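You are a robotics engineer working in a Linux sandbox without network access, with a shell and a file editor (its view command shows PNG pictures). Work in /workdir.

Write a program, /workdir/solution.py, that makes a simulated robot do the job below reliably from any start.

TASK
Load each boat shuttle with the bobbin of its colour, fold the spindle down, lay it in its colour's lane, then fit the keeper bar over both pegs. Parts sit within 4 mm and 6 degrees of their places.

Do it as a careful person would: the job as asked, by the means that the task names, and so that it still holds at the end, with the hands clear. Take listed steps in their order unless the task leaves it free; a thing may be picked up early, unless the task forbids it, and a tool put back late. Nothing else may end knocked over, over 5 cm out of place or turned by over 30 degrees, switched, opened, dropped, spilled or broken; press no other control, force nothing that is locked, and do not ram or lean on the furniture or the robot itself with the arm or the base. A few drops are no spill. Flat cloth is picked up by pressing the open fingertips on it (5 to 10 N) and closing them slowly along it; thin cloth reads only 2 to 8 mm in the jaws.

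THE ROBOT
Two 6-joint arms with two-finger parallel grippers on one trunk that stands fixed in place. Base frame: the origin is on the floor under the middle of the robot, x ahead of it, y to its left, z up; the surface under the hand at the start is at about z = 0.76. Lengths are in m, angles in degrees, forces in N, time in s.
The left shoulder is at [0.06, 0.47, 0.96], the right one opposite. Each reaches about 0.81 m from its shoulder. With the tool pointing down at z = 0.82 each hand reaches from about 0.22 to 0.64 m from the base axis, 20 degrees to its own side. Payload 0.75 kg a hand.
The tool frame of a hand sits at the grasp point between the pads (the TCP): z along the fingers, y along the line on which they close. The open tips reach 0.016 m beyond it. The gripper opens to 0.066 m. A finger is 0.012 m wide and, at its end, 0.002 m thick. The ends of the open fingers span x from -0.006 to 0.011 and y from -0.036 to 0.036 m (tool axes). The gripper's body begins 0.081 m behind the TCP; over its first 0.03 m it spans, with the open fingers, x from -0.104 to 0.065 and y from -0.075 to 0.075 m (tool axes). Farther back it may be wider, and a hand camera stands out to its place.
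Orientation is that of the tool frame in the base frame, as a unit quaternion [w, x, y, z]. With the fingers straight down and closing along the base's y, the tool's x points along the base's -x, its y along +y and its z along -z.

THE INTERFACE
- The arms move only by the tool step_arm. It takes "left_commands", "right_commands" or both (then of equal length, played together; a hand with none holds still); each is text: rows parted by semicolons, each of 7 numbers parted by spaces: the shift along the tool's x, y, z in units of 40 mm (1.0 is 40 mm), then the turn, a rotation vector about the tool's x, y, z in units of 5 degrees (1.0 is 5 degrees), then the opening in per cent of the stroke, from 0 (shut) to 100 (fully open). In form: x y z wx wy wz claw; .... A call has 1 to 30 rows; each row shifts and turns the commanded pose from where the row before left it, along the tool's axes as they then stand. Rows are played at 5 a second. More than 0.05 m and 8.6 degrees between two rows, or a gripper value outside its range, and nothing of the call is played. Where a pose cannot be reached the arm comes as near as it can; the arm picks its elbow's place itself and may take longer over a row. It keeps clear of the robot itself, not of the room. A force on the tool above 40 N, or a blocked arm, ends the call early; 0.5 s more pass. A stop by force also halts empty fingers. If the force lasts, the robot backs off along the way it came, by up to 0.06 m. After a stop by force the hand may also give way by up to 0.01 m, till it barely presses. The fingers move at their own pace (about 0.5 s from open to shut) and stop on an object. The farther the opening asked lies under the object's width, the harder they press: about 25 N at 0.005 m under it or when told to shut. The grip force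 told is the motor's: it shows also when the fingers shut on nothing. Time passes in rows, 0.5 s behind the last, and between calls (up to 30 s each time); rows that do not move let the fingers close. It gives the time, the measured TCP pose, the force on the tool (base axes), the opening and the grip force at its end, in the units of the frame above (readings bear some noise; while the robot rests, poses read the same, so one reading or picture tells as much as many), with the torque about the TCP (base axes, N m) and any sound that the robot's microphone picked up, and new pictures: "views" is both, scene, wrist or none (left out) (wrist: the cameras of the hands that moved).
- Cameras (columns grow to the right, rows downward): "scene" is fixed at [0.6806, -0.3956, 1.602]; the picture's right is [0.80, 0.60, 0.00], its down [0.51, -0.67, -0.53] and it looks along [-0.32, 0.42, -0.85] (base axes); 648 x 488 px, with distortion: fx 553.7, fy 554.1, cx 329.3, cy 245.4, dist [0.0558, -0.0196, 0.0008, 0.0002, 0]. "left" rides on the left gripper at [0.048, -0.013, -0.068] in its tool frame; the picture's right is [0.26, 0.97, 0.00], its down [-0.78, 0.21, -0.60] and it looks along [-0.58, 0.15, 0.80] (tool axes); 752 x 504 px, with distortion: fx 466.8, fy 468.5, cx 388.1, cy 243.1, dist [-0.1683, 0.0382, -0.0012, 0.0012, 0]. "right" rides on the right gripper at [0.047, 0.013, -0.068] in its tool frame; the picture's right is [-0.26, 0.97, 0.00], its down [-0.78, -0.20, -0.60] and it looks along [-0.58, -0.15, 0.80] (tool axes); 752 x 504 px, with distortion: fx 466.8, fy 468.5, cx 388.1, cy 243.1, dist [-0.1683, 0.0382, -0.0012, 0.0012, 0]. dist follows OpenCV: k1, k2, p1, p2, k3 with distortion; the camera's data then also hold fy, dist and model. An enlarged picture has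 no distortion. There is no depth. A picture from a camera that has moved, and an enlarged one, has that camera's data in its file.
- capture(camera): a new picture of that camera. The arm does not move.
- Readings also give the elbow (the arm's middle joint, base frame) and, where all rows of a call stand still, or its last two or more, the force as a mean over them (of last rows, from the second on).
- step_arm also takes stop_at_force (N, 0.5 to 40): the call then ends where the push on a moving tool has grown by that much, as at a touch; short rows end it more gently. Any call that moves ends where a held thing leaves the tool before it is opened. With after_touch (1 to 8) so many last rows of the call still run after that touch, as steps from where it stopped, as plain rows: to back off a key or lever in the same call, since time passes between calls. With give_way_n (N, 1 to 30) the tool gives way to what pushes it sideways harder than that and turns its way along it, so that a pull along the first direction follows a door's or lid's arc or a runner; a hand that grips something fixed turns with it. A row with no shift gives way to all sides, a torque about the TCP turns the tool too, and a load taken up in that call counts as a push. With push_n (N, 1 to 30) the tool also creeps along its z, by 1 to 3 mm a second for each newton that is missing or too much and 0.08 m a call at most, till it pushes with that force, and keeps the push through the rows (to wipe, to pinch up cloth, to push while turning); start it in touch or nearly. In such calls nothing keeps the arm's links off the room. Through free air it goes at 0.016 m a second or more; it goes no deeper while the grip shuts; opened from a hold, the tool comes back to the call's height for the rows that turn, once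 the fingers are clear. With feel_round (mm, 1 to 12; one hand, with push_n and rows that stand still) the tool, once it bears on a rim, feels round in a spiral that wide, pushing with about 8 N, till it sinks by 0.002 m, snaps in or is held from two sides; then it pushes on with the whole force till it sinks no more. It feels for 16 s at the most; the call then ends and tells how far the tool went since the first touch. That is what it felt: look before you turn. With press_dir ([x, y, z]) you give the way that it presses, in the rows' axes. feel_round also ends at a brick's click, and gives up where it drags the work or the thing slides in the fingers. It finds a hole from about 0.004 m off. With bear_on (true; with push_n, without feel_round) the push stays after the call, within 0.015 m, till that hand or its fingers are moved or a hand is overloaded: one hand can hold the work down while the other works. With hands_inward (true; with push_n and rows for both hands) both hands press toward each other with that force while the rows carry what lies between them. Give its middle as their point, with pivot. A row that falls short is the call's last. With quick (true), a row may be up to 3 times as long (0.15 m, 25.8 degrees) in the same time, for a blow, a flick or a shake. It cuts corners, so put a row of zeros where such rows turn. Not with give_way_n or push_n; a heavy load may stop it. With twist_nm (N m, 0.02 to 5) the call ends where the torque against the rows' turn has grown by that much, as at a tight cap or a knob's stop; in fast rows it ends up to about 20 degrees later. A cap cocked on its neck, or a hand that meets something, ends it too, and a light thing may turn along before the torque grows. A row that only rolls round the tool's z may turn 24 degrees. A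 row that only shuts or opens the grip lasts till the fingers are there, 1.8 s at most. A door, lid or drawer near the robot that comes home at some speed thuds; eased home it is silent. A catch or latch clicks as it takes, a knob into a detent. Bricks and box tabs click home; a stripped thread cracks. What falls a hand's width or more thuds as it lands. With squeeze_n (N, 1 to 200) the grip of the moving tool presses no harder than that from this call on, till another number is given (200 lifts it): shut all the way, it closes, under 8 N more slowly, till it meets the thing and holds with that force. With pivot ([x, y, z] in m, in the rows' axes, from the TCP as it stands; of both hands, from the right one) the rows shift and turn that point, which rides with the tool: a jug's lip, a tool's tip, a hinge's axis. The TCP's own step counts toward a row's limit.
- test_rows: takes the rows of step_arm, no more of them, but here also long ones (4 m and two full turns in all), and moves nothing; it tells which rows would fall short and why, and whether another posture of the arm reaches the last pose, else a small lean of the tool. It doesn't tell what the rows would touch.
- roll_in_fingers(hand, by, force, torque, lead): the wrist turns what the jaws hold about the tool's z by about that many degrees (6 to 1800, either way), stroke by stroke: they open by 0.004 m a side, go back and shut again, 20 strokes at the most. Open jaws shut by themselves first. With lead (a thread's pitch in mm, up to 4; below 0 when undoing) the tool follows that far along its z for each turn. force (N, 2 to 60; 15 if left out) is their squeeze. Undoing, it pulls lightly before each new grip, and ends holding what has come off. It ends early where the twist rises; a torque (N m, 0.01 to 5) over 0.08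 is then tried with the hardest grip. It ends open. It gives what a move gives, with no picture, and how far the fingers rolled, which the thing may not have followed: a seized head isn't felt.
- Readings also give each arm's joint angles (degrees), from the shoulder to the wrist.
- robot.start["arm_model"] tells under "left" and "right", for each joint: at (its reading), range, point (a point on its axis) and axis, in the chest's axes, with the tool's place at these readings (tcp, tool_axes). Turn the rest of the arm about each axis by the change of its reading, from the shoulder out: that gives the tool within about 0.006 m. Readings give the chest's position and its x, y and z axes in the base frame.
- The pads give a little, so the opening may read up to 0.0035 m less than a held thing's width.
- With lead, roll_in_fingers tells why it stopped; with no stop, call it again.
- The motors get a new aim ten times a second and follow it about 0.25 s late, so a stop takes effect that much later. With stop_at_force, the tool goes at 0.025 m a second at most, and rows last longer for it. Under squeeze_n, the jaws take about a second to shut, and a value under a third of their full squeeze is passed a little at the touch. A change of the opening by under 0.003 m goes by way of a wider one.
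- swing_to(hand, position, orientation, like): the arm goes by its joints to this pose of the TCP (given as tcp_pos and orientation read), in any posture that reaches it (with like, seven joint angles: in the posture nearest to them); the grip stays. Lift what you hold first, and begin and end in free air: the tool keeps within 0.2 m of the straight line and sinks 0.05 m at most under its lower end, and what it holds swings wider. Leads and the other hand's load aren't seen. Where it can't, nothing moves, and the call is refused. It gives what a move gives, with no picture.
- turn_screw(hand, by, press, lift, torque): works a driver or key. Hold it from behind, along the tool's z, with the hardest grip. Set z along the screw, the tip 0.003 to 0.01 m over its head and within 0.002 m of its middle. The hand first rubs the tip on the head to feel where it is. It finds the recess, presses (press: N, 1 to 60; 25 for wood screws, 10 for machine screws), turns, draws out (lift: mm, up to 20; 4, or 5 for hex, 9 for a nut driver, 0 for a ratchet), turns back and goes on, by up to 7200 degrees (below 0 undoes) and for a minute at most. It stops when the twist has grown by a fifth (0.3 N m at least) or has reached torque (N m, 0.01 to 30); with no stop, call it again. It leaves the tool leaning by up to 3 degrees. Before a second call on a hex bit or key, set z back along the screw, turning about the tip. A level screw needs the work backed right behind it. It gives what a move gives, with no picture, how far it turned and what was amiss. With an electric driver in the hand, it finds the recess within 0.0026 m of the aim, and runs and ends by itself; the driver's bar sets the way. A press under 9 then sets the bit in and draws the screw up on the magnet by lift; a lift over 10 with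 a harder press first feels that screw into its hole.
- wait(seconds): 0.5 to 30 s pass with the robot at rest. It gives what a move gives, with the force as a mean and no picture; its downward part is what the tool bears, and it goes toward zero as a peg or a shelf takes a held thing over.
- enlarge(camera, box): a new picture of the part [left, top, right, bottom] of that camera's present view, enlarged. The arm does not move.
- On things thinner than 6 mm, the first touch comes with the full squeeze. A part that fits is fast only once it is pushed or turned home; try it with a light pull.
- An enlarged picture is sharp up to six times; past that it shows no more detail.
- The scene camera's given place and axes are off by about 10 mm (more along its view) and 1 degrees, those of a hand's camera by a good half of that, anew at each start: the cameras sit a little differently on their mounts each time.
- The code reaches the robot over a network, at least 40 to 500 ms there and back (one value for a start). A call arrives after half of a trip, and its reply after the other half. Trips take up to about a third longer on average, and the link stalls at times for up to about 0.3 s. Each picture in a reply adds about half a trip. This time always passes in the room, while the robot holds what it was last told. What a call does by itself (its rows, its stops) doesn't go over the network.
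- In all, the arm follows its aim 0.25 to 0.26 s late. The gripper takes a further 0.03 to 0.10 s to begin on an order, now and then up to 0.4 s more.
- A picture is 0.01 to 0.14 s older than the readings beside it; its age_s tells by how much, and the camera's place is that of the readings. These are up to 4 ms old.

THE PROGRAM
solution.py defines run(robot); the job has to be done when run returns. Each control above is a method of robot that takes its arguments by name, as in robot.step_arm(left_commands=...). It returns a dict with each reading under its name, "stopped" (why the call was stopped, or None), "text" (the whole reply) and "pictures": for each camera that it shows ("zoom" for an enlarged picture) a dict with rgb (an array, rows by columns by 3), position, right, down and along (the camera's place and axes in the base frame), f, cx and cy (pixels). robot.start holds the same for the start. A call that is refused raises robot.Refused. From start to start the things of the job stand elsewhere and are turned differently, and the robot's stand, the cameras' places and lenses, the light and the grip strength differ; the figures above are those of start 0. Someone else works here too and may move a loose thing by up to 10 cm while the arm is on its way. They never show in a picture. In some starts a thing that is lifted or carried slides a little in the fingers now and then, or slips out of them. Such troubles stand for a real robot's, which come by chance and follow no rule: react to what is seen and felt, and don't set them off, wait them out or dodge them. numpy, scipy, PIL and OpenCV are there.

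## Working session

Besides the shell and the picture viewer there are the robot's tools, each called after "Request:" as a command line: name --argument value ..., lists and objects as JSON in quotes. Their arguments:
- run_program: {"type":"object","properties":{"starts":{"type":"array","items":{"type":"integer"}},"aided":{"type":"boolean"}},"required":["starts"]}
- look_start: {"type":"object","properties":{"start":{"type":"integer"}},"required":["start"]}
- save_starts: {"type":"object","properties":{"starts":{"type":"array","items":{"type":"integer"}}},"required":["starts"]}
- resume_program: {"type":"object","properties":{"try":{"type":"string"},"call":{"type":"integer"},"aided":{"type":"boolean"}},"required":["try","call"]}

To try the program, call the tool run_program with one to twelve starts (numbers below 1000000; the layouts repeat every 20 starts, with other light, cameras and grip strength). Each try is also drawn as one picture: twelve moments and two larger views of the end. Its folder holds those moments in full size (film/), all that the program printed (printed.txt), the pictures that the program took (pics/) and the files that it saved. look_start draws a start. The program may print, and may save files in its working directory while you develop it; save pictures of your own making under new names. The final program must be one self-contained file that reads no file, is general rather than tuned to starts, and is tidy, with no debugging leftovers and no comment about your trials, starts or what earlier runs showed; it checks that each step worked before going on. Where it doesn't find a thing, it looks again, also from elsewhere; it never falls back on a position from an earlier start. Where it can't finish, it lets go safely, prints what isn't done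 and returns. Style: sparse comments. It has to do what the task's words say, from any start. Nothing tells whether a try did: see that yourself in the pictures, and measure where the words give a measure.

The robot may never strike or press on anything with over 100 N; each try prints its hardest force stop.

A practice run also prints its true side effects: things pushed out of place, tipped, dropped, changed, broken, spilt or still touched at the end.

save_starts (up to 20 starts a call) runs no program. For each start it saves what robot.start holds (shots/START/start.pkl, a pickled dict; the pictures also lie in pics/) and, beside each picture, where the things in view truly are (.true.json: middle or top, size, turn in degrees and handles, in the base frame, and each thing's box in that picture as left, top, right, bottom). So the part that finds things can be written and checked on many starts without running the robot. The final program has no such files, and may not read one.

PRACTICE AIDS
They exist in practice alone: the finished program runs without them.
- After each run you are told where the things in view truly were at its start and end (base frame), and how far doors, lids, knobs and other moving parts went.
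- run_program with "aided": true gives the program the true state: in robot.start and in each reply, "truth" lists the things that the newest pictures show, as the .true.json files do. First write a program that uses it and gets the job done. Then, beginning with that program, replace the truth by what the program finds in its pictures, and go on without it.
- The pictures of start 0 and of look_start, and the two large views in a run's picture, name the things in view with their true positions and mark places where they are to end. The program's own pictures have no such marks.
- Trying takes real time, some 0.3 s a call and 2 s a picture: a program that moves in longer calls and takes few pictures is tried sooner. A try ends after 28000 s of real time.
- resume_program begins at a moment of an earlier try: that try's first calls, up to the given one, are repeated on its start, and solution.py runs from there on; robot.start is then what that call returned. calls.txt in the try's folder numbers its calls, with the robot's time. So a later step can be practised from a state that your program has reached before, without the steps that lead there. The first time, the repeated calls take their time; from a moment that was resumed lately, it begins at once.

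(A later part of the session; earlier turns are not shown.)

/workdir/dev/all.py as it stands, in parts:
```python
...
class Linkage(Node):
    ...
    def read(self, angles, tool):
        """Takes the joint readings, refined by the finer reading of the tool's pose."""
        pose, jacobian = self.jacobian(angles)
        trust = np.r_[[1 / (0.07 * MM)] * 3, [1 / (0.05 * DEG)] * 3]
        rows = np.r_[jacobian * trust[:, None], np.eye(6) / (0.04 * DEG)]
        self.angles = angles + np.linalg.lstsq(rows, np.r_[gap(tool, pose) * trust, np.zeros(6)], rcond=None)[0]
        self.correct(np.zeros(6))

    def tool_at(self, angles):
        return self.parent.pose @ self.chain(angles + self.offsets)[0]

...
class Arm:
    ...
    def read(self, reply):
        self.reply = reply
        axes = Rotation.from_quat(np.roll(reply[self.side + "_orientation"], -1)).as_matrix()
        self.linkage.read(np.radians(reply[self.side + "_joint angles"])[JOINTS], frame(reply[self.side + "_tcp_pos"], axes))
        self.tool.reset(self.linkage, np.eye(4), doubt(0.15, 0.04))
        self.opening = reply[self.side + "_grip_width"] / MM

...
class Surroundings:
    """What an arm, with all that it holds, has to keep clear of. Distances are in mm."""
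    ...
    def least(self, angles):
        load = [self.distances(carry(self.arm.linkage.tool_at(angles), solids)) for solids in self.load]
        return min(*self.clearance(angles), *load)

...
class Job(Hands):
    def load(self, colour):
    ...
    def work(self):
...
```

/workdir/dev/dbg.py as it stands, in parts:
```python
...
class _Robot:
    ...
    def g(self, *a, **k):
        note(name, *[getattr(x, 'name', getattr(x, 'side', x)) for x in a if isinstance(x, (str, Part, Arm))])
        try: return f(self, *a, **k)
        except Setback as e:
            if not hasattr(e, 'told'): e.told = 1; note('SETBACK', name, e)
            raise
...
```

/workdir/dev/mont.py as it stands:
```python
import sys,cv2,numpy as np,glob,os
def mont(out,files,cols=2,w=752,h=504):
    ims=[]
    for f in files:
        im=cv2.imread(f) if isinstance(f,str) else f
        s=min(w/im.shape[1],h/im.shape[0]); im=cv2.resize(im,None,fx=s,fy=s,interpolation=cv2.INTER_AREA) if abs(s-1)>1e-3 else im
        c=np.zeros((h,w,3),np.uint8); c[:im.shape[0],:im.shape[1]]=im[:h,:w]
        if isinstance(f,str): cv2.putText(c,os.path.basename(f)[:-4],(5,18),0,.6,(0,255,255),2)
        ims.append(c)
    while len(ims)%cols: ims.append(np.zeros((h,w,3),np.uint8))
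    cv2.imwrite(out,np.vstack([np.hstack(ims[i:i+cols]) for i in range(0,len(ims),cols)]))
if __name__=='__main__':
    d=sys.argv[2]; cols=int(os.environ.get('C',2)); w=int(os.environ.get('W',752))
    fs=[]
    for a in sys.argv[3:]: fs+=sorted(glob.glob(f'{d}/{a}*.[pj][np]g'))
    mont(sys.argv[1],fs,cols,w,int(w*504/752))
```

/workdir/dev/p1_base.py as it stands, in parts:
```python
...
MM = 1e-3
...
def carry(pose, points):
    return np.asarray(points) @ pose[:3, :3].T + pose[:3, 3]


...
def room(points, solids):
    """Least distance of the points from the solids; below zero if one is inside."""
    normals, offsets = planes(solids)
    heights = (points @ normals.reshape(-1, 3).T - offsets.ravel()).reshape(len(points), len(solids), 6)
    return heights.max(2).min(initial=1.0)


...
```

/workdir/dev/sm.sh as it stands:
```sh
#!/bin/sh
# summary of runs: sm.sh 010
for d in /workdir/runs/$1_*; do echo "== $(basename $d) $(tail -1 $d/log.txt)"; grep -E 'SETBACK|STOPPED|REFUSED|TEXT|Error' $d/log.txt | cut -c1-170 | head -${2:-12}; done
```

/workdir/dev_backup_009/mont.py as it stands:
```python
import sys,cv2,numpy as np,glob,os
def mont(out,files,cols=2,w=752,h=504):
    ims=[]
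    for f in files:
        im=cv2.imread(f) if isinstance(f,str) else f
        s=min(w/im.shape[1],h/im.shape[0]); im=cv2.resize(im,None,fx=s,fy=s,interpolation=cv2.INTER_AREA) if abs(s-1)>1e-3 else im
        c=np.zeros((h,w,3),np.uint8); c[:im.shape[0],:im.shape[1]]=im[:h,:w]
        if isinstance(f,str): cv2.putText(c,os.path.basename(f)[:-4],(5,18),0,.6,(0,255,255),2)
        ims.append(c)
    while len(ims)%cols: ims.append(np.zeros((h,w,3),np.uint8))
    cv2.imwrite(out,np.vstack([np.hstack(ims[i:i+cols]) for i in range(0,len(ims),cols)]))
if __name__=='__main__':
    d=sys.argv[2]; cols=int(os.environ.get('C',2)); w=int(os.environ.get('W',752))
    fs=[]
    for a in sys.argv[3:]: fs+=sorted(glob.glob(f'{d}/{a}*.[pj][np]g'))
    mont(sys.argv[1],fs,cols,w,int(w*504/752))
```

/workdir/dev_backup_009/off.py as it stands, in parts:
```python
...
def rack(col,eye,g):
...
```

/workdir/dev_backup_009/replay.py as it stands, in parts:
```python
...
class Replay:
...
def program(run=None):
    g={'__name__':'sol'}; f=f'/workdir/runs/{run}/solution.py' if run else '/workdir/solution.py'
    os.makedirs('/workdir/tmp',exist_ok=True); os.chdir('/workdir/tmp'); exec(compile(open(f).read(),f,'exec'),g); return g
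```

Request:
run_program --starts '[1,2,3,4,6,7,10,17]' --aided true

```text
start 1: the program ran to its end; ended at 465 s after 273 calls; force stops 0; side effects: none; picture: runs/010_start1/film.png
truly, at the start (base frame, m): shuttle rack middle [0.434, 0.131, 0.791], turned 175.0 degrees; purple boat shuttle middle [0.375, 0.341, 0.773], turned -176.0 degrees; purple weft bobbin middle [0.476, -0.106, 0.814], turned -98.0 degrees; yellow boat shuttle middle [0.385, 0.409, 0.773], turned -176.0 degrees; yellow weft bobbin middle [0.357, -0.091, 0.814], turned -98.0 degrees; teal boat shuttle middle [0.408, 0.28, 0.773], turned 180.0 degrees; teal weft bobbin middle [0.416, -0.099, 0.814], turned -98.0 degrees; keeper bar middle [0.389, -0.205, 0.767], turned 20.0 degrees; peg board middle [0.416, -0.099, 0.778], turned -98.0 degrees; teal shuttle spindle middle [0.46, 0.28, 0.805], turned to 90.0 degrees (shut 0.0, open 90.0); purple shuttle spindle middle [0.426, 0.345, 0.805], turned to 90.0 degrees (shut 0.0, open 90.0); yellow shuttle spindle middle [0.437, 0.412, 0.805], turned to 90.0 degrees (shut 0.0, open 90.0); yarn scale tare button middle [0.594, 0.205, 0.781], slid to -0.0 (shut 0.0, open 0.002)
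truly, at the end (base frame, m): shuttle rack middle [0.43, 0.134, 0.791], turned 175.0 degrees; purple boat shuttle middle [0.487, 0.129, 0.785], turned 85.0 degrees; purple weft bobbin middle [0.487, 0.131, 0.787], turned 180.0 degrees; yellow boat shuttle middle [0.429, 0.132, 0.784], turned 85.0 degrees; yellow weft bobbin middle [0.43, 0.134, 0.786], turned 175.0 degrees; teal boat shuttle middle [0.375, 0.136, 0.784], turned 85.0 degrees; teal weft bobbin middle [0.376, 0.138, 0.786], turned 175.0 degrees; keeper bar middle [0.43, 0.134, 0.807], turned -5.0 degrees; taut yarn hank middle [0.626, -0.55, 0.813], turned -90.0 degrees; teal shuttle spindle middle [0.373, 0.114, 0.787], turned to -0.0 degrees (shut 0.0, open 90.0)
truly, parts that move: teal shuttle spindle turns from 0 (shut) to 90 (open) degrees: 90 at the start, -0 to 90 on the way, -0 at the end; purple shuttle spindle turns from 0 (shut) to 90 (open) degrees: 90 at the start, -0 to 90 on the way, -0 at the end; yellow shuttle spindle turns from 0 (shut) to 90 (open) degrees: 90 at the start, -0 to 90 on the way, -0 at the end; yarn scale tare button slides from 0 (shut) to 2 (open) mm: -0 at the start, -0 to -0 on the way, -0 at the end
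All three shuttles are loaded and laid, and the bar is fitted.

start 2: the program ran to its end; ended at 503 s after 280 calls; force stops 0; side effects: none; picture: runs/010_start2/film.png
truly, at the start (base frame, m): shuttle rack middle [0.448, 0.117, 0.789], turned -87.0 degrees; purple boat shuttle middle [0.453, 0.339, 0.773], turned 179.0 degrees; purple weft bobbin middle [0.494, -0.078, 0.814], turned -101.0 degrees; yellow boat shuttle middle [0.482, 0.427, 0.773], turned -179.0 degrees; yellow weft bobbin middle [0.376, -0.055, 0.814], turned -101.0 degrees; teal boat shuttle middle [0.429, 0.277, 0.773], turned -180.0 degrees; teal weft bobbin middle [0.435, -0.066, 0.814], turned -101.0 degrees; keeper bar middle [0.46, -0.235, 0.767], turned -50.0 degrees; teal shuttle spindle middle [0.481, 0.277, 0.805], turned to 90.0 degrees (shut 0.0, open 90.0); peg board middle [0.435, -0.066, 0.778], turned -101.0 degrees; purple shuttle spindle middle [0.505, 0.338, 0.805], turned to 90.0 degrees (shut 0.0, open 90.0); yarn scale tare button middle [0.644, 0.205, 0.781], slid to -0.0 (shut 0.0, open 0.002); yellow shuttle spindle middle [0.534, 0.427, 0.805], turned to 90.0 degrees (shut 0.0, open 90.0)
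truly, at the end (base frame, m): shuttle rack middle [0.448, 0.117, 0.789], turned -87.0 degrees; purple boat shuttle middle [0.444, 0.173, 0.783], turned -177.0 degrees; purple weft bobbin middle [0.442, 0.172, 0.785], turned 93.0 degrees; yellow boat shuttle middle [0.447, 0.118, 0.783], turned -177.0 degrees; yellow weft bobbin middle [0.445, 0.118, 0.785], turned -87.0 degrees; teal boat shuttle middle [0.45, 0.06, 0.783], turned -177.0 degrees; teal weft bobbin middle [0.448, 0.06, 0.785], turned -87.0 degrees; keeper bar middle [0.448, 0.118, 0.806], turned -87.0 degrees; purple shuttle spindle middle [0.467, 0.174, 0.786], turned to -0.0 degrees (shut 0.0, open 90.0)
truly, parts that move: teal shuttle spindle turns from 0 (shut) to 90 (open) degrees: 90 at the start, -0 to 90 on the way, -0 at the end; purple shuttle spindle turns from 0 (shut) to 90 (open) degrees: 90 at the start, -0 to 90 on the way, -0 at the end; yarn scale tare button slides from 0 (shut) to 2 (open) mm: -0 at the start, -0 to -0 on the way, -0 at the end; yellow shuttle spindle turns from 0 (shut) to 90 (open) degrees: 90 at the start, -0 to 90 on the way, -0 at the end
All three shuttles are loaded and laid, and the bar is fitted.

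start 3: the program ran to its end; ended at 575 s after 306 calls; force stops 0; side effects: none; picture: runs/010_start3/film.png
truly, at the start (base frame, m): shuttle rack middle [0.402, 0.108, 0.789], turned 92.0 degrees; purple boat shuttle middle [0.382, 0.342, 0.773], turned 180.0 degrees; purple weft bobbin middle [0.444, -0.071, 0.814], turned -85.0 degrees; yellow boat shuttle middle [0.382, 0.43, 0.773], turned -178.0 degrees; yellow weft bobbin middle [0.325, -0.081, 0.814], turned -85.0 degrees; teal boat shuttle middle [0.396, 0.268, 0.773], turned 173.0 degrees; teal weft bobbin middle [0.385, -0.076, 0.814], turned -85.0 degrees; keeper bar middle [0.441, -0.238, 0.767], turned 129.0 degrees; peg board middle [0.385, -0.076, 0.778], turned -85.0 degrees; teal shuttle spindle middle [0.448, 0.261, 0.805], turned to 90.0 degrees (shut 0.0, open 90.0); purple shuttle spindle middle [0.434, 0.342, 0.805], turned to 90.0 degrees (shut 0.0, open 90.0); yarn scale tare button middle [0.594, 0.205, 0.781], slid to -0.0 (shut 0.0, open 0.002); yellow shuttle spindle middle [0.434, 0.432, 0.805], turned to 90.0 degrees (shut 0.0, open 90.0)
truly, at the end (base frame, m): shuttle rack middle [0.406, 0.131, 0.789], turned 95.0 degrees; purple boat shuttle middle [0.41, 0.074, 0.783], turned -175.0 degrees; purple weft bobbin middle [0.408, 0.074, 0.785], turned 98.0 degrees; yellow boat shuttle middle [0.405, 0.131, 0.783], turned -175.0 degrees; yellow weft bobbin middle [0.403, 0.13, 0.785], turned 95.0 degrees; teal boat shuttle middle [0.4, 0.187, 0.783], turned -175.0 degrees; teal weft bobbin middle [0.398, 0.186, 0.785], turned 97.0 degrees; keeper bar middle [0.407, 0.131, 0.806], turned 95.0 degrees; teal shuttle spindle middle [0.423, 0.189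, 0.786], turned to -0.0 degrees (shut 0.0, open 90.0); taut yarn hank middle [0.626, -0.55, 0.813], turned -90.0 degrees
truly, parts that move: teal shuttle spindle turns from 0 (shut) to 90 (open) degrees: 90 at the start, -0 to 90 on the way, -0 at the end; purple shuttle spindle turns from 0 (shut) to 90 (open) degrees: 90 at the start, -0 to 90 on the way, -0 at the end; yarn scale tare button slides from 0 (shut) to 2 (open) mm: -0 at the start, -0 to -0 on the way, -0 at the end; yellow shuttle spindle turns from 0 (shut) to 90 (open) degrees: 90 at the start, -0 to 90 on the way, -0 at the end
All three shuttles are loaded and laid, and the bar is fitted.

start 4: the program ran to its end; ended at 1223 s after 637 calls; force stops 0; side effects: none; picture: runs/010_start4/film.png
truly, at the start (base frame, m): shuttle rack middle [0.384, 0.099, 0.789], turned -88.0 degrees; purple boat shuttle middle [0.414, 0.345, 0.773], turned -178.0 degrees; purple weft bobbin middle [0.432, -0.073, 0.814], turned -92.0 degrees; yellow boat shuttle middle [0.404, 0.428, 0.773], turned 176.0 degrees; yellow weft bobbin middle [0.312, -0.07, 0.814], turned -92.0 degrees; teal boat shuttle middle [0.398, 0.277, 0.773], turned 178.0 degrees; teal weft bobbin middle [0.372, -0.072, 0.814], turned -92.0 degrees; keeper bar middle [0.409, -0.21, 0.767], turned -157.0 degrees; teal shuttle spindle middle [0.45, 0.275, 0.805], turned to 90.0 degrees (shut 0.0, open 90.0); peg board middle [0.372, -0.072, 0.778], turned -92.0 degrees; purple shuttle spindle middle [0.466, 0.347, 0.805], turned to 90.0 degrees (shut 0.0, open 90.0); yarn scale tare button middle [0.594, 0.205, 0.781], slid to -0.0 (shut 0.0, open 0.002); yellow shuttle spindle middle [0.456, 0.424, 0.805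], turned to 90.0 degrees (shut 0.0, open 90.0)
truly, at the end (base frame, m): shuttle rack middle [0.384, 0.098, 0.789], turned -88.0 degrees; purple boat shuttle middle [0.382, 0.153, 0.783], turned -178.0 degrees; purple weft bobbin middle [0.38, 0.153, 0.785], turned -88.0 degrees; yellow boat shuttle middle [0.383, 0.098, 0.783], turned -178.0 degrees; yellow weft bobbin middle [0.381, 0.098, 0.785], turned -88.0 degrees; teal boat shuttle middle [0.414, 0.275, 0.773], turned 172.0 degrees; keeper bar middle [0.409, -0.21, 0.767], turned -157.0 degrees; yarn scale tare button middle [0.594, 0.205, 0.781], slid to -0.0 (shut 0.0, open 0.002); yarn scale middle [0.68, 0.26, 0.771], turned -90.0 degrees; purple shuttle spindle middle [0.404, 0.154, 0.786], turned to -0.0 degrees (shut 0.0, open 90.0); yellow shuttle spindle middle [0.406, 0.098, 0.786], turned to -0.0 degrees (shut 0.0, open 90.0); taut yarn hank middle [0.626, -0.55, 0.813], turned -90.0 degrees; marker pen middle [0.85, 0.23, 0.771], turned -80.0 degrees
truly, parts that move: teal shuttle spindle turns from 0 (shut) to 90 (open) degrees: 90 at the start, -0 to 90 on the way, 0.2 at the end; purple shuttle spindle turns from 0 (shut) to 90 (open) degrees: 90 at the start, -0 to 90 on the way, -0 at the end; yarn scale tare button slides from 0 (shut) to 2 (open) mm: -0 at the start, -0 to -0 on the way, -0 at the end; yellow shuttle spindle turns from 0 (shut) to 90 (open) degrees: 90 at the start, -0 to 90 on the way, -0 at the end
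Setback: the left arm stopped: stopped in row 10 (left hand): the held thing left the tool; the commanded pose is now the measured one
Setback: cannot find the teal shuttle
Setback: cannot find the teal shuttle
Setback: cannot find the teal shuttle
Setback: cannot find the teal shuttle
Setback: cannot find the teal shuttle
Setback: cannot find the teal shuttle or the teal bobbin
Setback: cannot find the teal shuttle
Setback: cannot find the teal shuttle
Setback: cannot find the teal shuttle
Setback: cannot find the teal shuttle
Setback: cannot find the teal shuttle
Setback: cannot find the teal shuttle or the teal bobbin
Not done: load the teal shuttle; fit the keeper bar

start 6: the program ran to its end; ended at 546 s after 297 calls; force stops 3, the hardest at 46 N; side effects: none; picture: runs/010_start6/film.png
truly, at the start (base frame, m): shuttle rack middle [0.362, 0.083, 0.789], turned 178.0 degrees; purple boat shuttle middle [0.324, 0.301, 0.773], turned 175.0 degrees; purple weft bobbin middle [0.432, -0.092, 0.814], turned -87.0 degrees; yellow boat shuttle middle [0.354, 0.38, 0.773], turned 177.0 degrees; yellow weft bobbin middle [0.312, -0.098, 0.814], turned -87.0 degrees; teal boat shuttle middle [0.358, 0.23, 0.773], turned 180.0 degrees; teal weft bobbin middle [0.372, -0.095, 0.814], turned -87.0 degrees; keeper bar middle [0.376, -0.277, 0.767], turned -38.0 degrees; teal shuttle spindle middle [0.41, 0.23, 0.805], turned to 90.0 degrees (shut 0.0, open 90.0); peg board middle [0.372, -0.095, 0.778], turned -87.0 degrees; purple shuttle spindle middle [0.376, 0.296, 0.805], turned to 90.0 degrees (shut 0.0, open 90.0); yarn scale tare button middle [0.544, 0.155, 0.781], slid to -0.0 (shut 0.0, open 0.002); yellow shuttle spindle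 middle [0.406, 0.378, 0.805], turned to 90.0 degrees (shut 0.0, open 90.0); yarn scale middle [0.63, 0.21, 0.771], turned -90.0 degrees
truly, at the end (base frame, m): shuttle rack middle [0.362, 0.083, 0.789], turned 178.0 degrees; purple boat shuttle middle [0.418, 0.08, 0.783], turned -92.0 degrees; purple weft bobbin middle [0.418, 0.078, 0.785], turned -2.0 degrees; yellow boat shuttle middle [0.361, 0.081, 0.783], turned -92.0 degrees; yellow weft bobbin middle [0.361, 0.08, 0.785], turned -2.0 degrees; teal boat shuttle middle [0.306, 0.084, 0.783], turned 87.0 degrees; teal weft bobbin middle [0.306, 0.086, 0.785], turned -3.0 degrees; keeper bar middle [0.376, -0.277, 0.767], turned -38.0 degrees; taut yarn hank middle [0.576, -0.6, 0.813], turned -90.0 degrees
truly, parts that move: teal shuttle spindle turns from 0 (shut) to 90 (open) degrees: 90 at the start, -0 to 90 on the way, -0 at the end; purple shuttle spindle turns from 0 (shut) to 90 (open) degrees: 90 at the start, -0 to 90 on the way, -0 at the end; yarn scale tare button slides from 0 (shut) to 2 (open) mm: -0 at the start, -0 to -0 on the way, -0 at the end; yellow shuttle spindle turns from 0 (shut) to 90 (open) degrees: 90 at the start, -0 to 90 on the way, -0 at the end
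Setback: the fingers did not get round the bar
Setback: the right arm stopped: stopped in row 4 (right hand): the force on the tool passed its limit at 46 N (the readings are from after the stop); the commanded pose is now the measured one
Setback: the right arm stopped: stopped in row 5 (right hand): the force on the tool passed its limit at 42 N (the readings are from after the stop); the commanded pose is now the measured one
Setback: the fingers did not get round the bar
Setback: the fingers did not get round the bar
Setback: the right arm stopped: stopped in row 1 (right hand): the force on the tool passed its limit at 41 N (the readings are from after the stop); the commanded pose is now the measured one
Not done: fit the keeper bar

start 7: the program ran to its end; ended at 509 s after 274 calls; force stops 0; side effects: none; picture: runs/010_start7/film.png
truly, at the start (base frame, m): shuttle rack middle [0.403, 0.133, 0.789], turned -91.0 degrees; purple boat shuttle middle [0.408, 0.346, 0.773], turned 180.0 degrees; purple weft bobbin middle [0.444, -0.06, 0.814], turned -89.0 degrees; yellow boat shuttle middle [0.365, 0.418, 0.773], turned 8.0 degrees; yellow weft bobbin middle [0.324, -0.062, 0.814], turned -89.0 degrees; teal boat shuttle middle [0.397, 0.287, 0.773], turned 176.0 degrees; teal weft bobbin middle [0.384, -0.061, 0.814], turned -89.0 degrees; keeper bar middle [0.457, -0.216, 0.768], turned -152.0 degrees; peg board middle [0.384, -0.061, 0.778], turned -89.0 degrees; teal shuttle spindle middle [0.449, 0.283, 0.805], turned to 90.0 degrees (shut 0.0, open 90.0); purple shuttle spindle middle [0.46, 0.346, 0.805], turned to 90.0 degrees (shut 0.0, open 90.0); yellow shuttle spindle middle [0.313, 0.411, 0.805], turned to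 90.0 degrees (shut 0.0, open 90.0); yarn scale tare button middle [0.591, 0.213, 0.781], slid to -0.0 (shut 0.0, open 0.002)
truly, at the end (base frame, m): shuttle rack middle [0.403, 0.132, 0.789], turned -91.0 degrees; purple boat shuttle middle [0.402, 0.189, 0.783], turned 179.0 degrees; purple weft bobbin middle [0.4, 0.189, 0.785], turned -91.0 degrees; yellow boat shuttle middle [0.401, 0.132, 0.783], turned 179.0 degrees; yellow weft bobbin middle [0.399, 0.132, 0.785], turned 89.0 degrees; teal boat shuttle middle [0.4, 0.076, 0.783], turned 179.0 degrees; teal weft bobbin middle [0.398, 0.076, 0.785], turned -91.0 degrees; keeper bar middle [0.403, 0.133, 0.806], turned -91.0 degrees; purple shuttle spindle middle [0.425, 0.188, 0.786], turned to -0.0 degrees (shut 0.0, open 90.0); taut yarn hank middle [0.626, -0.55, 0.813], turned -90.0 degrees
truly, parts that move: teal shuttle spindle turns from 0 (shut) to 90 (open) degrees: 90 at the start, -0 to 90 on the way, -0 at the end; purple shuttle spindle turns from 0 (shut) to 90 (open) degrees: 90 at the start, -0 to 90 on the way, -0 at the end; yellow shuttle spindle turns from 0 (shut) to 90 (open) degrees: 90 at the start, -0 to 90 on the way, -0 at the end; yarn scale tare button slides from 0 (shut) to 2 (open) mm: -0 at the start, -0 to -0 on the way, -0 at the end
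All three shuttles are loaded and laid, and the bar is fitted.

start 10: the program ran to its end; ended at 445 s after 273 calls; force stops 0; side effects: none; picture: runs/010_start10/film.png
truly, at the start (base frame, m): shuttle rack middle [0.453, 0.175, 0.789], turned -87.0 degrees; purple boat shuttle middle [0.47, 0.398, 0.773], turned -175.0 degrees; purple weft bobbin middle [0.484, -0.005, 0.814], turned -95.0 degrees; yellow boat shuttle middle [0.483, 0.479, 0.773], turned 6.0 degrees; yellow weft bobbin middle [0.364, 0.005, 0.814], turned -95.0 degrees; teal boat shuttle middle [0.458, 0.33, 0.773], turned 180.0 degrees; teal weft bobbin middle [0.424, 0.0, 0.814], turned -95.0 degrees; keeper bar middle [0.448, -0.16, 0.767], turned 28.0 degrees; peg board middle [0.424, 0.0, 0.778], turned -95.0 degrees; teal shuttle spindle middle [0.51, 0.33, 0.805], turned to 90.0 degrees (shut 0.0, open 90.0); purple shuttle spindle middle [0.522, 0.402, 0.805], turned to 90.0 degrees (shut 0.0, open 90.0); yellow shuttle spindle middle [0.431, 0.474, 0.805], turned to 90.0 degrees (shut 0.0, open 90.0); yarn scale tare button middle [0.644, 0.255, 0.781], slid to -0.0 (shut 0.0, open 0.002)
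truly, at the end (base frame, m): shuttle rack middle [0.453, 0.176, 0.789], turned -87.0 degrees; purple boat shuttle middle [0.45, 0.232, 0.783], turned -177.0 degrees; purple weft bobbin middle [0.448, 0.232, 0.785], turned -87.0 degrees; yellow boat shuttle middle [0.454, 0.176, 0.783], turned 3.0 degrees; yellow weft bobbin middle [0.457, 0.176, 0.785], turned -87.0 degrees; teal boat shuttle middle [0.458, 0.12, 0.783], turned -177.0 degrees; teal weft bobbin middle [0.455, 0.12, 0.785], turned -87.0 degrees; keeper bar middle [0.454, 0.175, 0.806], turned 93.0 degrees; purple shuttle spindle middle [0.473, 0.233, 0.786], turned to -0.0 degrees (shut 0.0, open 90.0); yellow shuttle spindle middle [0.431, 0.175, 0.786], turned to -0.0 degrees (shut 0.0, open 90.0)
truly, parts that move: teal shuttle spindle turns from 0 (shut) to 90 (open) degrees: 90 at the start, -0 to 90 on the way, -0 at the end; purple shuttle spindle turns from 0 (shut) to 90 (open) degrees: 90 at the start, -0 to 90 on the way, -0 at the end; yellow shuttle spindle turns from 0 (shut) to 90 (open) degrees: 90 at the start, -0 to 90 on the way, -0 at the end; yarn scale tare button slides from 0 (shut) to 2 (open) mm: -0 at the start, -0 to -0 on the way, -0 at the end
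All three shuttles are loaded and laid, and the bar is fitted.

start 17: the program ran to its end; ended at 610 s after 323 calls; force stops 0; side effects: none; picture: runs/010_start17/film.png
truly, at the start (base frame, m): shuttle rack middle [0.439, 0.078, 0.789], turned -93.0 degrees; purple boat shuttle middle [0.472, 0.294, 0.773], turned 176.0 degrees; purple weft bobbin middle [0.53, -0.118, 0.814], turned -96.0 degrees; yellow boat shuttle middle [0.569, 0.407, 0.773], turned 14.0 degrees; yellow weft bobbin middle [0.411, -0.105, 0.814], turned -96.0 degrees; teal boat shuttle middle [0.454, 0.228, 0.773], turned -180.0 degrees; teal weft bobbin middle [0.47, -0.112, 0.814], turned -96.0 degrees; keeper bar middle [0.439, -0.197, 0.767], turned 8.0 degrees; teal shuttle spindle middle [0.506, 0.228, 0.805], turned to 90.0 degrees (shut 0.0, open 90.0); purple shuttle spindle middle [0.524, 0.291, 0.805], turned to 90.0 degrees (shut 0.0, open 90.0); peg board middle [0.47, -0.112, 0.778], turned -96.0 degrees; yellow shuttle spindle middle [0.519, 0.394, 0.805], turned to 90.0 degrees (shut 0.0, open 90.0); yarn scale tare button middle [0.644, 0.155, 0.781], slid to -0.0 (shut 0.0, open 0.002)
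truly, at the end (base frame, m): shuttle rack middle [0.438, 0.079, 0.789], turned -93.0 degrees; purple boat shuttle middle [0.44, 0.134, 0.783], turned 177.0 degrees; purple weft bobbin middle [0.438, 0.134, 0.785], turned -93.0 degrees; yellow boat shuttle middle [0.439, 0.079, 0.783], turned -2.0 degrees; yellow weft bobbin middle [0.441, 0.079, 0.785], turned -92.0 degrees; teal boat shuttle middle [0.435, 0.022, 0.783], turned 177.0 degrees; teal weft bobbin middle [0.433, 0.022, 0.785], turned -93.0 degrees; keeper bar middle [0.438, 0.079, 0.806], turned -93.0 degrees
truly, parts that move: teal shuttle spindle turns from 0 (shut) to 90 (open) degrees: 90 at the start, -0 to 90 on the way, -0 at the end; purple shuttle spindle turns from 0 (shut) to 90 (open) degrees: 90 at the start, -0 to 90 on the way, -0 at the end; yellow shuttle spindle turns from 0 (shut) to 90 (open) degrees: 90 at the start, -0 to 90 on the way, -0 at the end; yarn scale tare button slides from 0 (shut) to 2 (open) mm: -0 at the start, -0 to -0 on the way, -0 at the end
Setback: the right hand finds no grasp on the bar
All three shuttles are loaded and laid, and the bar is fitted.
```

```bash
cd /workdir; dev/sm.sh 010 3; awk '/fit_bar/{f=1} f' runs/010_start6/log.txt | head -40 | cut -c1-180; echo; grep -n -B3 -A12 'STOPPED' runs/010_start4/log.txt | cut -c1-180 | head -30; echo; grep -E 'ra\[[^]]*(!|NEW)|MISS:ra' runs/010_start3/log.txt | cut -c1-160
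```

```text
== 010_start1 273   463 END cpu 123 pics 131
== 010_start10 273   442 END cpu 128 pics 131
== 010_start17 323   607 END cpu 154 pics 156
249   451 SETBACK pick the right hand finds no grasp on the bar
== 010_start2 280   500 END cpu 118 pics 131
== 010_start3 306   572 END cpu 154 pics 148
== 010_start4 637  1223 END cpu 497 pics 374
203   327 STOPPED stopped in row 10 (left hand): the held thing left the tool; the commanded pose is now the measured one
203   327 SETBACK lay the left arm stopped: stopped in row 10 (left hand): the held thing left the tool; the commanded pose is now the measured one
239   402 SETBACK lay cannot find the teal shuttle
== 010_start6 297   543 END cpu 172 pics 147
243   428 SETBACK pick the fingers did not get round the bar
252   451 STOPPED stopped in row 4 (right hand): the force on the tool passed its limit at 46 N (the readings are from after the stop); the commanded pose is now the meas
252   451 SETBACK pick the right arm stopped: stopped in row 4 (right hand): the force on the tool passed its limit at 46 N (the readings are from after the stop); the co
== 010_start7 274   505 END cpu 128 pics 131
220   363 fit_bar
221   363   pic scene ra[135/153 x1 0.1mm 0.1d]
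222   363   pic scene ba[121/135 x0 0.5mm 0.2d]
222   363 pass_over bar rack
222   363 pick right bar rack
225   375   pic right ba[103/135 x8 26.6mm 4.7d]
227   379   pic right  hid:ra
229   385   pic right  hid:ra
231   393   pic right  hid:ra
233   401   pic right ba[121/135 x12!64 12.1mm 0.4d]
235   408   pic right ba[80/95 x5!39 7.4mm 1.5d]
237   416   pic right ba[71/75 x25 4.6mm 2.8d]
238   416   pic scene ba[122/135 x3!63 8.9mm 2.1d]
240   424   pic right ba[68/78 x19 6.6mm 0.7d]
241   424   pic scene ba[119/135 x2 2.3mm 0.1d]
243   428   pic right ba[77/82 x5 2.3mm 0.2d]
243   428 SETBACK pick the fingers did not get round the bar
243   428 recover
246   435   pic scene ra[148/168 x8 0.9mm 0.1d] yesh[126/126 x2 0.5mm 0.8d] tesh[120/126 x3 0.8mm 1.2d] push[126/126 x2 0.3mm 0.9d] ba[123/135 x8 1.0mm 0.0d] yebo[40/48 x1 0.2mm 0.
246   435 fit_bar
247   435   pic scene ra[144/163 x8 0.6mm 0.0d]
248   435   pic scene ba[121/135 x2 1.8mm 0.1d]
248   435 pass_over bar rack
248   435 pick right bar rack
250   448   pic right ba[71/79 x4 2.3mm 0.6d]
251   448   pic scene ba[117/135 x1 1.5mm 0.1d]
252   451 STOPPED stopped in row 4 (right hand): the force on the tool passed its limit at 46 N (the readings are from after the stop); the commanded pose is now the measured one
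252   451 SETBACK pick the right arm stopped: stopped in row 4 (right hand): the force on the tool passed its limit at 46 N (the readings are from after the stop); the commanded po
252   451 recover
255   457   pic scene ra[147/165 x7 0.6mm 0.1d] yesh[126/126 x4 0.6mm 0.8d] tesh[120/126 x4 0.9mm 1.2d] push[126/126 x4 0.6mm 0.9d] ba[124/135 x7 0.9mm 0.0d] yebo[40/48 x0 0.1mm 0.
255   457 fit_bar
256   457   pic scene ra[143/163 x6 0.5mm 0.1d]
257   457   pic scene ba[121/135 x1 1.5mm 0.1d]
257   457 pass_over bar rack
257   457 pick right bar rack
259   468   pic right ba[71/81 x4 2.1mm 0.6d]
260   468   pic scene ba[118/135 x1 1.4mm 0.1d]
261   471 STOPPED stopped in row 5 (right hand): the force on the tool passed its limit at 42 N (the readings are from after the stop); the commanded pose is now the measured one
261   471 SETBACK pick the right arm stopped: stopped in row 5 (right hand): the force on the tool passed its limit at 42 N (the readings are from after the stop); the commanded po
261   471 recover

175-199   320   settle 0 [-0.84 -0.12 -0.89]
176-200   322   grip (0,) -> 35.2 23.3 tilt 0 q [ 31.  23. 117.   1.  41.  31.]
177-202   324   pic left tesh[94/120 x0 0.3mm 0.3d]
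178:203   327 STOPPED stopped in row 10 (left hand): the held thing left the tool; the commanded pose is now the measured one
179-203   327 SETBACK lay the left arm stopped: stopped in row 10 (left hand): the held thing left the tool; the commanded pose is now the measured one
180-203   327 recover
181-206   333   pic scene ra[208/246 x11 1.2mm 0.0d] yesh[91/91 x7 0.9mm 0.5d] push[122/126 x5 1.0mm 0.9d] ba[119/136 x2 0.7mm 0.5d] yebo[33/36 x12!57 1.9mm 0.8d] pubo[41/53 x1 0.3
182-206   333 lay teal
183-207   333   pic scene ra[220/246 x0 0.2mm 0.1d]
184-208   333   pic scene  hid:tesh
185-209   333   pic scene  MISS:tesh
186-210   333   pic scene  MISS:tesh
187-211   333   pic scene  MISS:tesh
188-212   333   pic scene  MISS:tesh
189-213   333   pic scene  MISS:tesh
190-214   333   pic scene  MISS:tesh

  3     7   pic scene ra[383/392 x1NEW 8.6mm 0.9d] yesh[126/126 x1NEW 0.5mm 1.2d] tesh[125/126 x4NEW 0.7mm 2.7d] push[126/126 x2NEW 0.1mm 1.7d] ba[96/136 x16NEW
 70   145   pic scene ra[265/302 x16!10322 23.9mm 2.7d] tesh[124/124 x1!595 3.9mm 2.0d] tebo[57/57 x4 0.6mm 0.4d]
```

```bash
cd /workdir; C=3 W=620 python3 dev/mont.py v/a.png runs/010_start6/ov 225 227 233 237 243 248; C=3 W=620 python3 dev/mont.py v/b.png runs/010_start4/ov 202 206 209; awk '$1>=56 && $1<=72' runs/010_start3/log.txt | cut -c1-160
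```

```text
 57   118   pic scene tesh[123/124 x10 0.9mm 0.8d]
 58   118   pic scene tesh[125/125 x5 1.5mm 0.1d]
 59   118   pic scene tebo[76/79 x12 4.0mm 0.4d]
 59   118 pick left teal bobbin teal shuttle
 61   130   pic left tebo[48/49 x11 1.6mm 0.9d]
 62   130   pic scene tebo[58/60 x1 2.6mm 0.0d]
 64   134   pic left tebo[55/67 x2 0.6mm 0.2d]
 64   134   settle 0 [-0.32 -0.65 -1.57]
 65   136   grip (0,) -> 19.6 33.0 tilt 30 q [ 56.  47.  64.  17.  42. -31.]
 67   139   pic left tebo[57/68 x1 1.1mm 0.5d]
 69   145   pic left tebo[57/69 x4!536 4.2mm 4.7d] hid:tesh
 70   145   pic scene ra[265/302 x16!10322 23.9mm 2.7d] tesh[124/124 x1!595 3.9mm 2.0d] tebo[57/57 x4 0.6mm 0.4d]
 72   148   pic left tebo[63/69 x1 0.1mm 0.2d] hid:tesh
```

View /workdir/v/a.png

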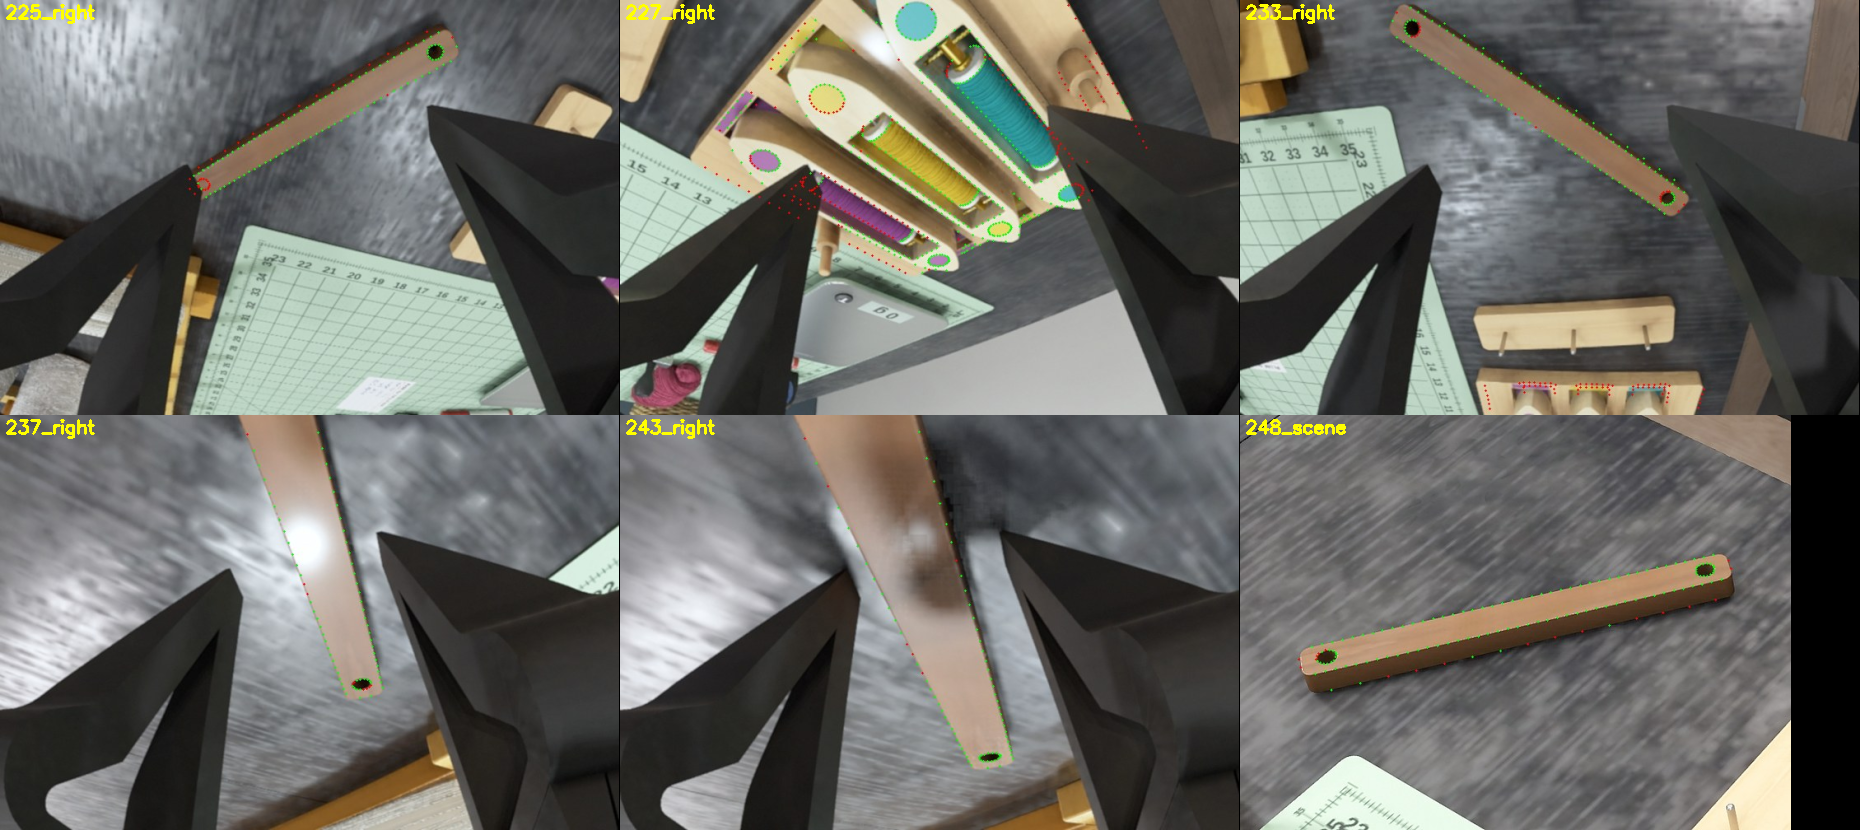

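View /workdir/v/b.png

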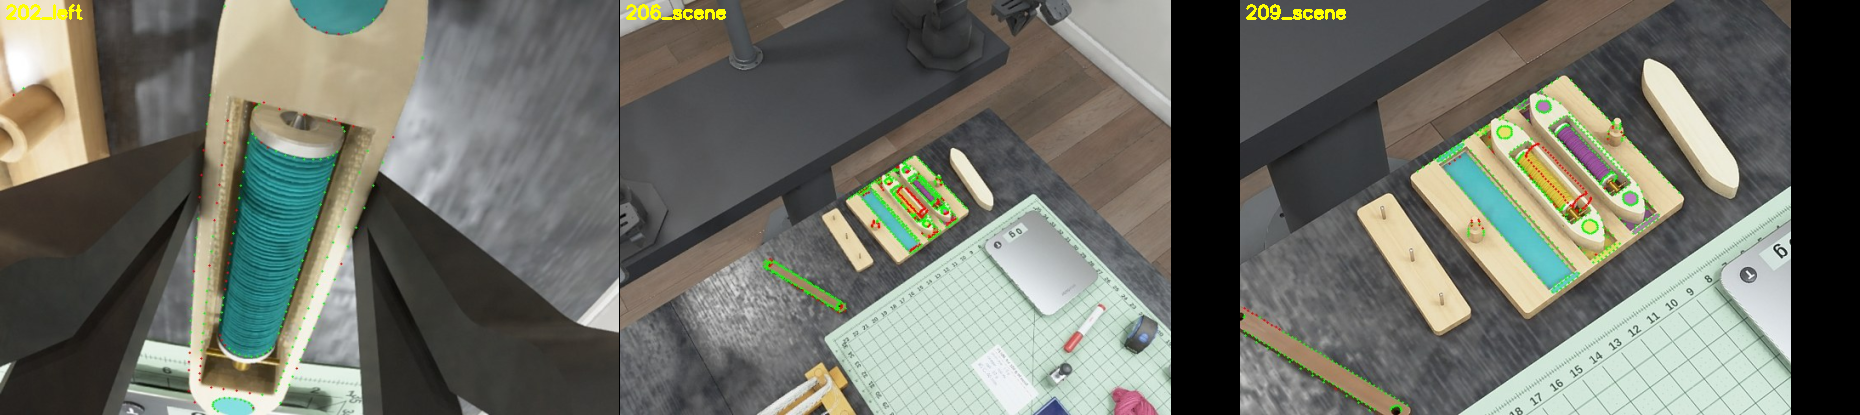

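```bash
cd /workdir
cat > dev/t5.py <<'E'
from replay import *
import sys
run=sys.argv[1]; g=program(run); globals().update({k:v for k,v in g.items() if k[0]!='_'}); run=sys.argv[1]
R=Replay(run,int(sys.argv[2])); J=Job(g['_Robot'](R))
try: J.work()
except R.End as e: print(e)
w=J.world
E
cat > tmp/a.py <<'E'
exec(open('/workdir/dev/t5.py').read())
mv=[m for m in pickle.load(open(f'/workdir/runs/{run}/moves.pkl','rb')) if m[0]==68][0]
arm=J.left; b=w.bobbins['teal']; ar=Surroundings(w,arm)
for q in mv[5][::2]:
    T=arm.linkage.tool_at(q)@b.local; print(T[:3,3]/MM, 'rack',round(room(carry(T,b.skin),carry(w.rack.pose,w.rack.solids))/MM,1),'least',round(ar.least(q),1))
E
PYTHONPATH=dev python3 tmp/a.py 010_start3 67; python3 - <<'E'
import pickle
r=pickle.load(open('/workdir/runs/010_start4/rec.pkl','rb'))
for n in(202,203): print(r[n][2]['left_tcp_pos'],r[n][2]['left_orientation'],r[n][2]['left_grip_width'],len(r[n][1]['left_commands'].split(';')))
print(r[203][2]['text'][:900])
E
```

```text
[0.3722, 0.2773, 0.8204] [-0.003, -0.012, 1.0, -0.007] 0.0352 1
[0.3869, 0.0875, 0.8642] [0.008, -0.046, 0.999, -0.024] 0.0 11
clock: 327.2
left_tcp_pos: [0.3869, 0.0875, 0.8642]
left_orientation: [0.008, -0.046, 0.999, -0.024]
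left_contact_force: [7.9, -7.7, -2.3]
left_ft_torque: [-0.09, 0.11, 0.12]
left_grip_width: 0.0
left_finger_force: 17.9
left_joint angles: [49.1, 33.6, 0.0, 78.6, 1.2, 65.1, 53.9]
left_elbow: [0.1995, 0.3071, 1.1778]
right_tcp_pos: [0.2798, -0.4707, 1.0392]
right_orientation: [0.004, 0.0, 1.0, 0.007]
right_contact_force: [0.1, 0.2, 0.0]
right_ft_torque: [-0.01, 0.01, 0.01]
right_grip_width: 0.0661
right_finger_force: 0.2
right_joint angles: [-0.9, -26.6, 0.0, 119.7, 0.8, 86.5, -1.0]
right_elbow: [-0.0211, -0.4699, 1.2543]
left joints allow a turn about the tool's z of: [220.0, -120.0]
chest position: [0.0, -0.0001, 0.96]
chest axes: [[1.0, -0.0001, -0.0001], [0.0001, 1.0, -0.0001], [0.0001, 0.0001, 1.0]]
stopped in row 10 (left hand): the held thing left the tool; the commanded pose is nowTraceback (most recent call last):
  File "/workdir/tmp/a.py", line 1, in <module>
    exec(open('/workdir/dev/t5.py').read())
    ~~~~^^^^^^^^^^^^^^^^^^^^^^^^^^^^^^^^^^^
  File "<string>", line 1, in <module>
  File "/workdir/dev/replay.py", line 2, in <module>
    import sys,os,pickle,json,glob,cv2,numpy as np
ModuleNotFoundError: No module named 'cv2'
```

```bash
cd /workdir; echo $PYTHONPATH; sed -i "1i import sys; sys.path.insert(0,'/workdir/dev')" dev/t5.py; python3 tmp/a.py 010_start3 67; python3 - <<'E'
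import pickle
r=pickle.load(open('/workdir/runs/010_start4/rec.pkl','rb'))
print(r[203][2]['text'][850:1300])
E
ls runs/010_start4/film
```

```text
end
[378.14 -83.37 804.12] rack 57.1 least 5.8
[381.79 -75.19 806.43] rack 48.9 least 7.9
[388.77 -58.67 811.12] rack 34.9 least 12.1
[395.31 -41.98 815.86] rack 20.9 least 18.8
[401.41 -25.13 820.65] rack 8.2 least 7.1
[407.09  -8.16 825.46] rack 5.9 least 6.8
[412.34   8.93 830.29] rack 9.6 least 9.6
[417.18  26.1  835.11] rack 15.2 least 15.1
[421.61  43.34 839.91] rack 24.3 least 24.3
[425.64  60.64 844.69] rack 40.4 least 42.0
[429.27  77.96 849.43] rack 55.7 least 55.7
[432.52  95.31 854.12] rack 72.1 least 73.6
[435.39 112.66 858.76] rack 64.8 least 64.8
[437.89 129.99 863.34] rack 52.4 least 52.4
[440.02 147.29 867.85] rack 48.3 least 48.8
[441.8  164.56 872.3 ] rack 52.0 least 52.0
[443.23 181.76 876.67] rack 56.7 least 52.8
[444.31 198.89 880.98] rack 61.3 least 33.8
[445.05 215.94 885.21] rack 65.9 least 17.6
[445.45 232.88 889.37] rack 70.4 least 16.0
[445.52 249.7  893.47] rack 74.8 least 20.0
eld thing left the tool; the commanded pose is now the measured one
00_0s.png
01_72s.png
02_161s.png
03_315s.png
04_485s.png
05_619s.png
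06_739s.png
07_905s.png
08_1004s.png
09_1076s.png
10_1148s.png
11_1223s.png
```

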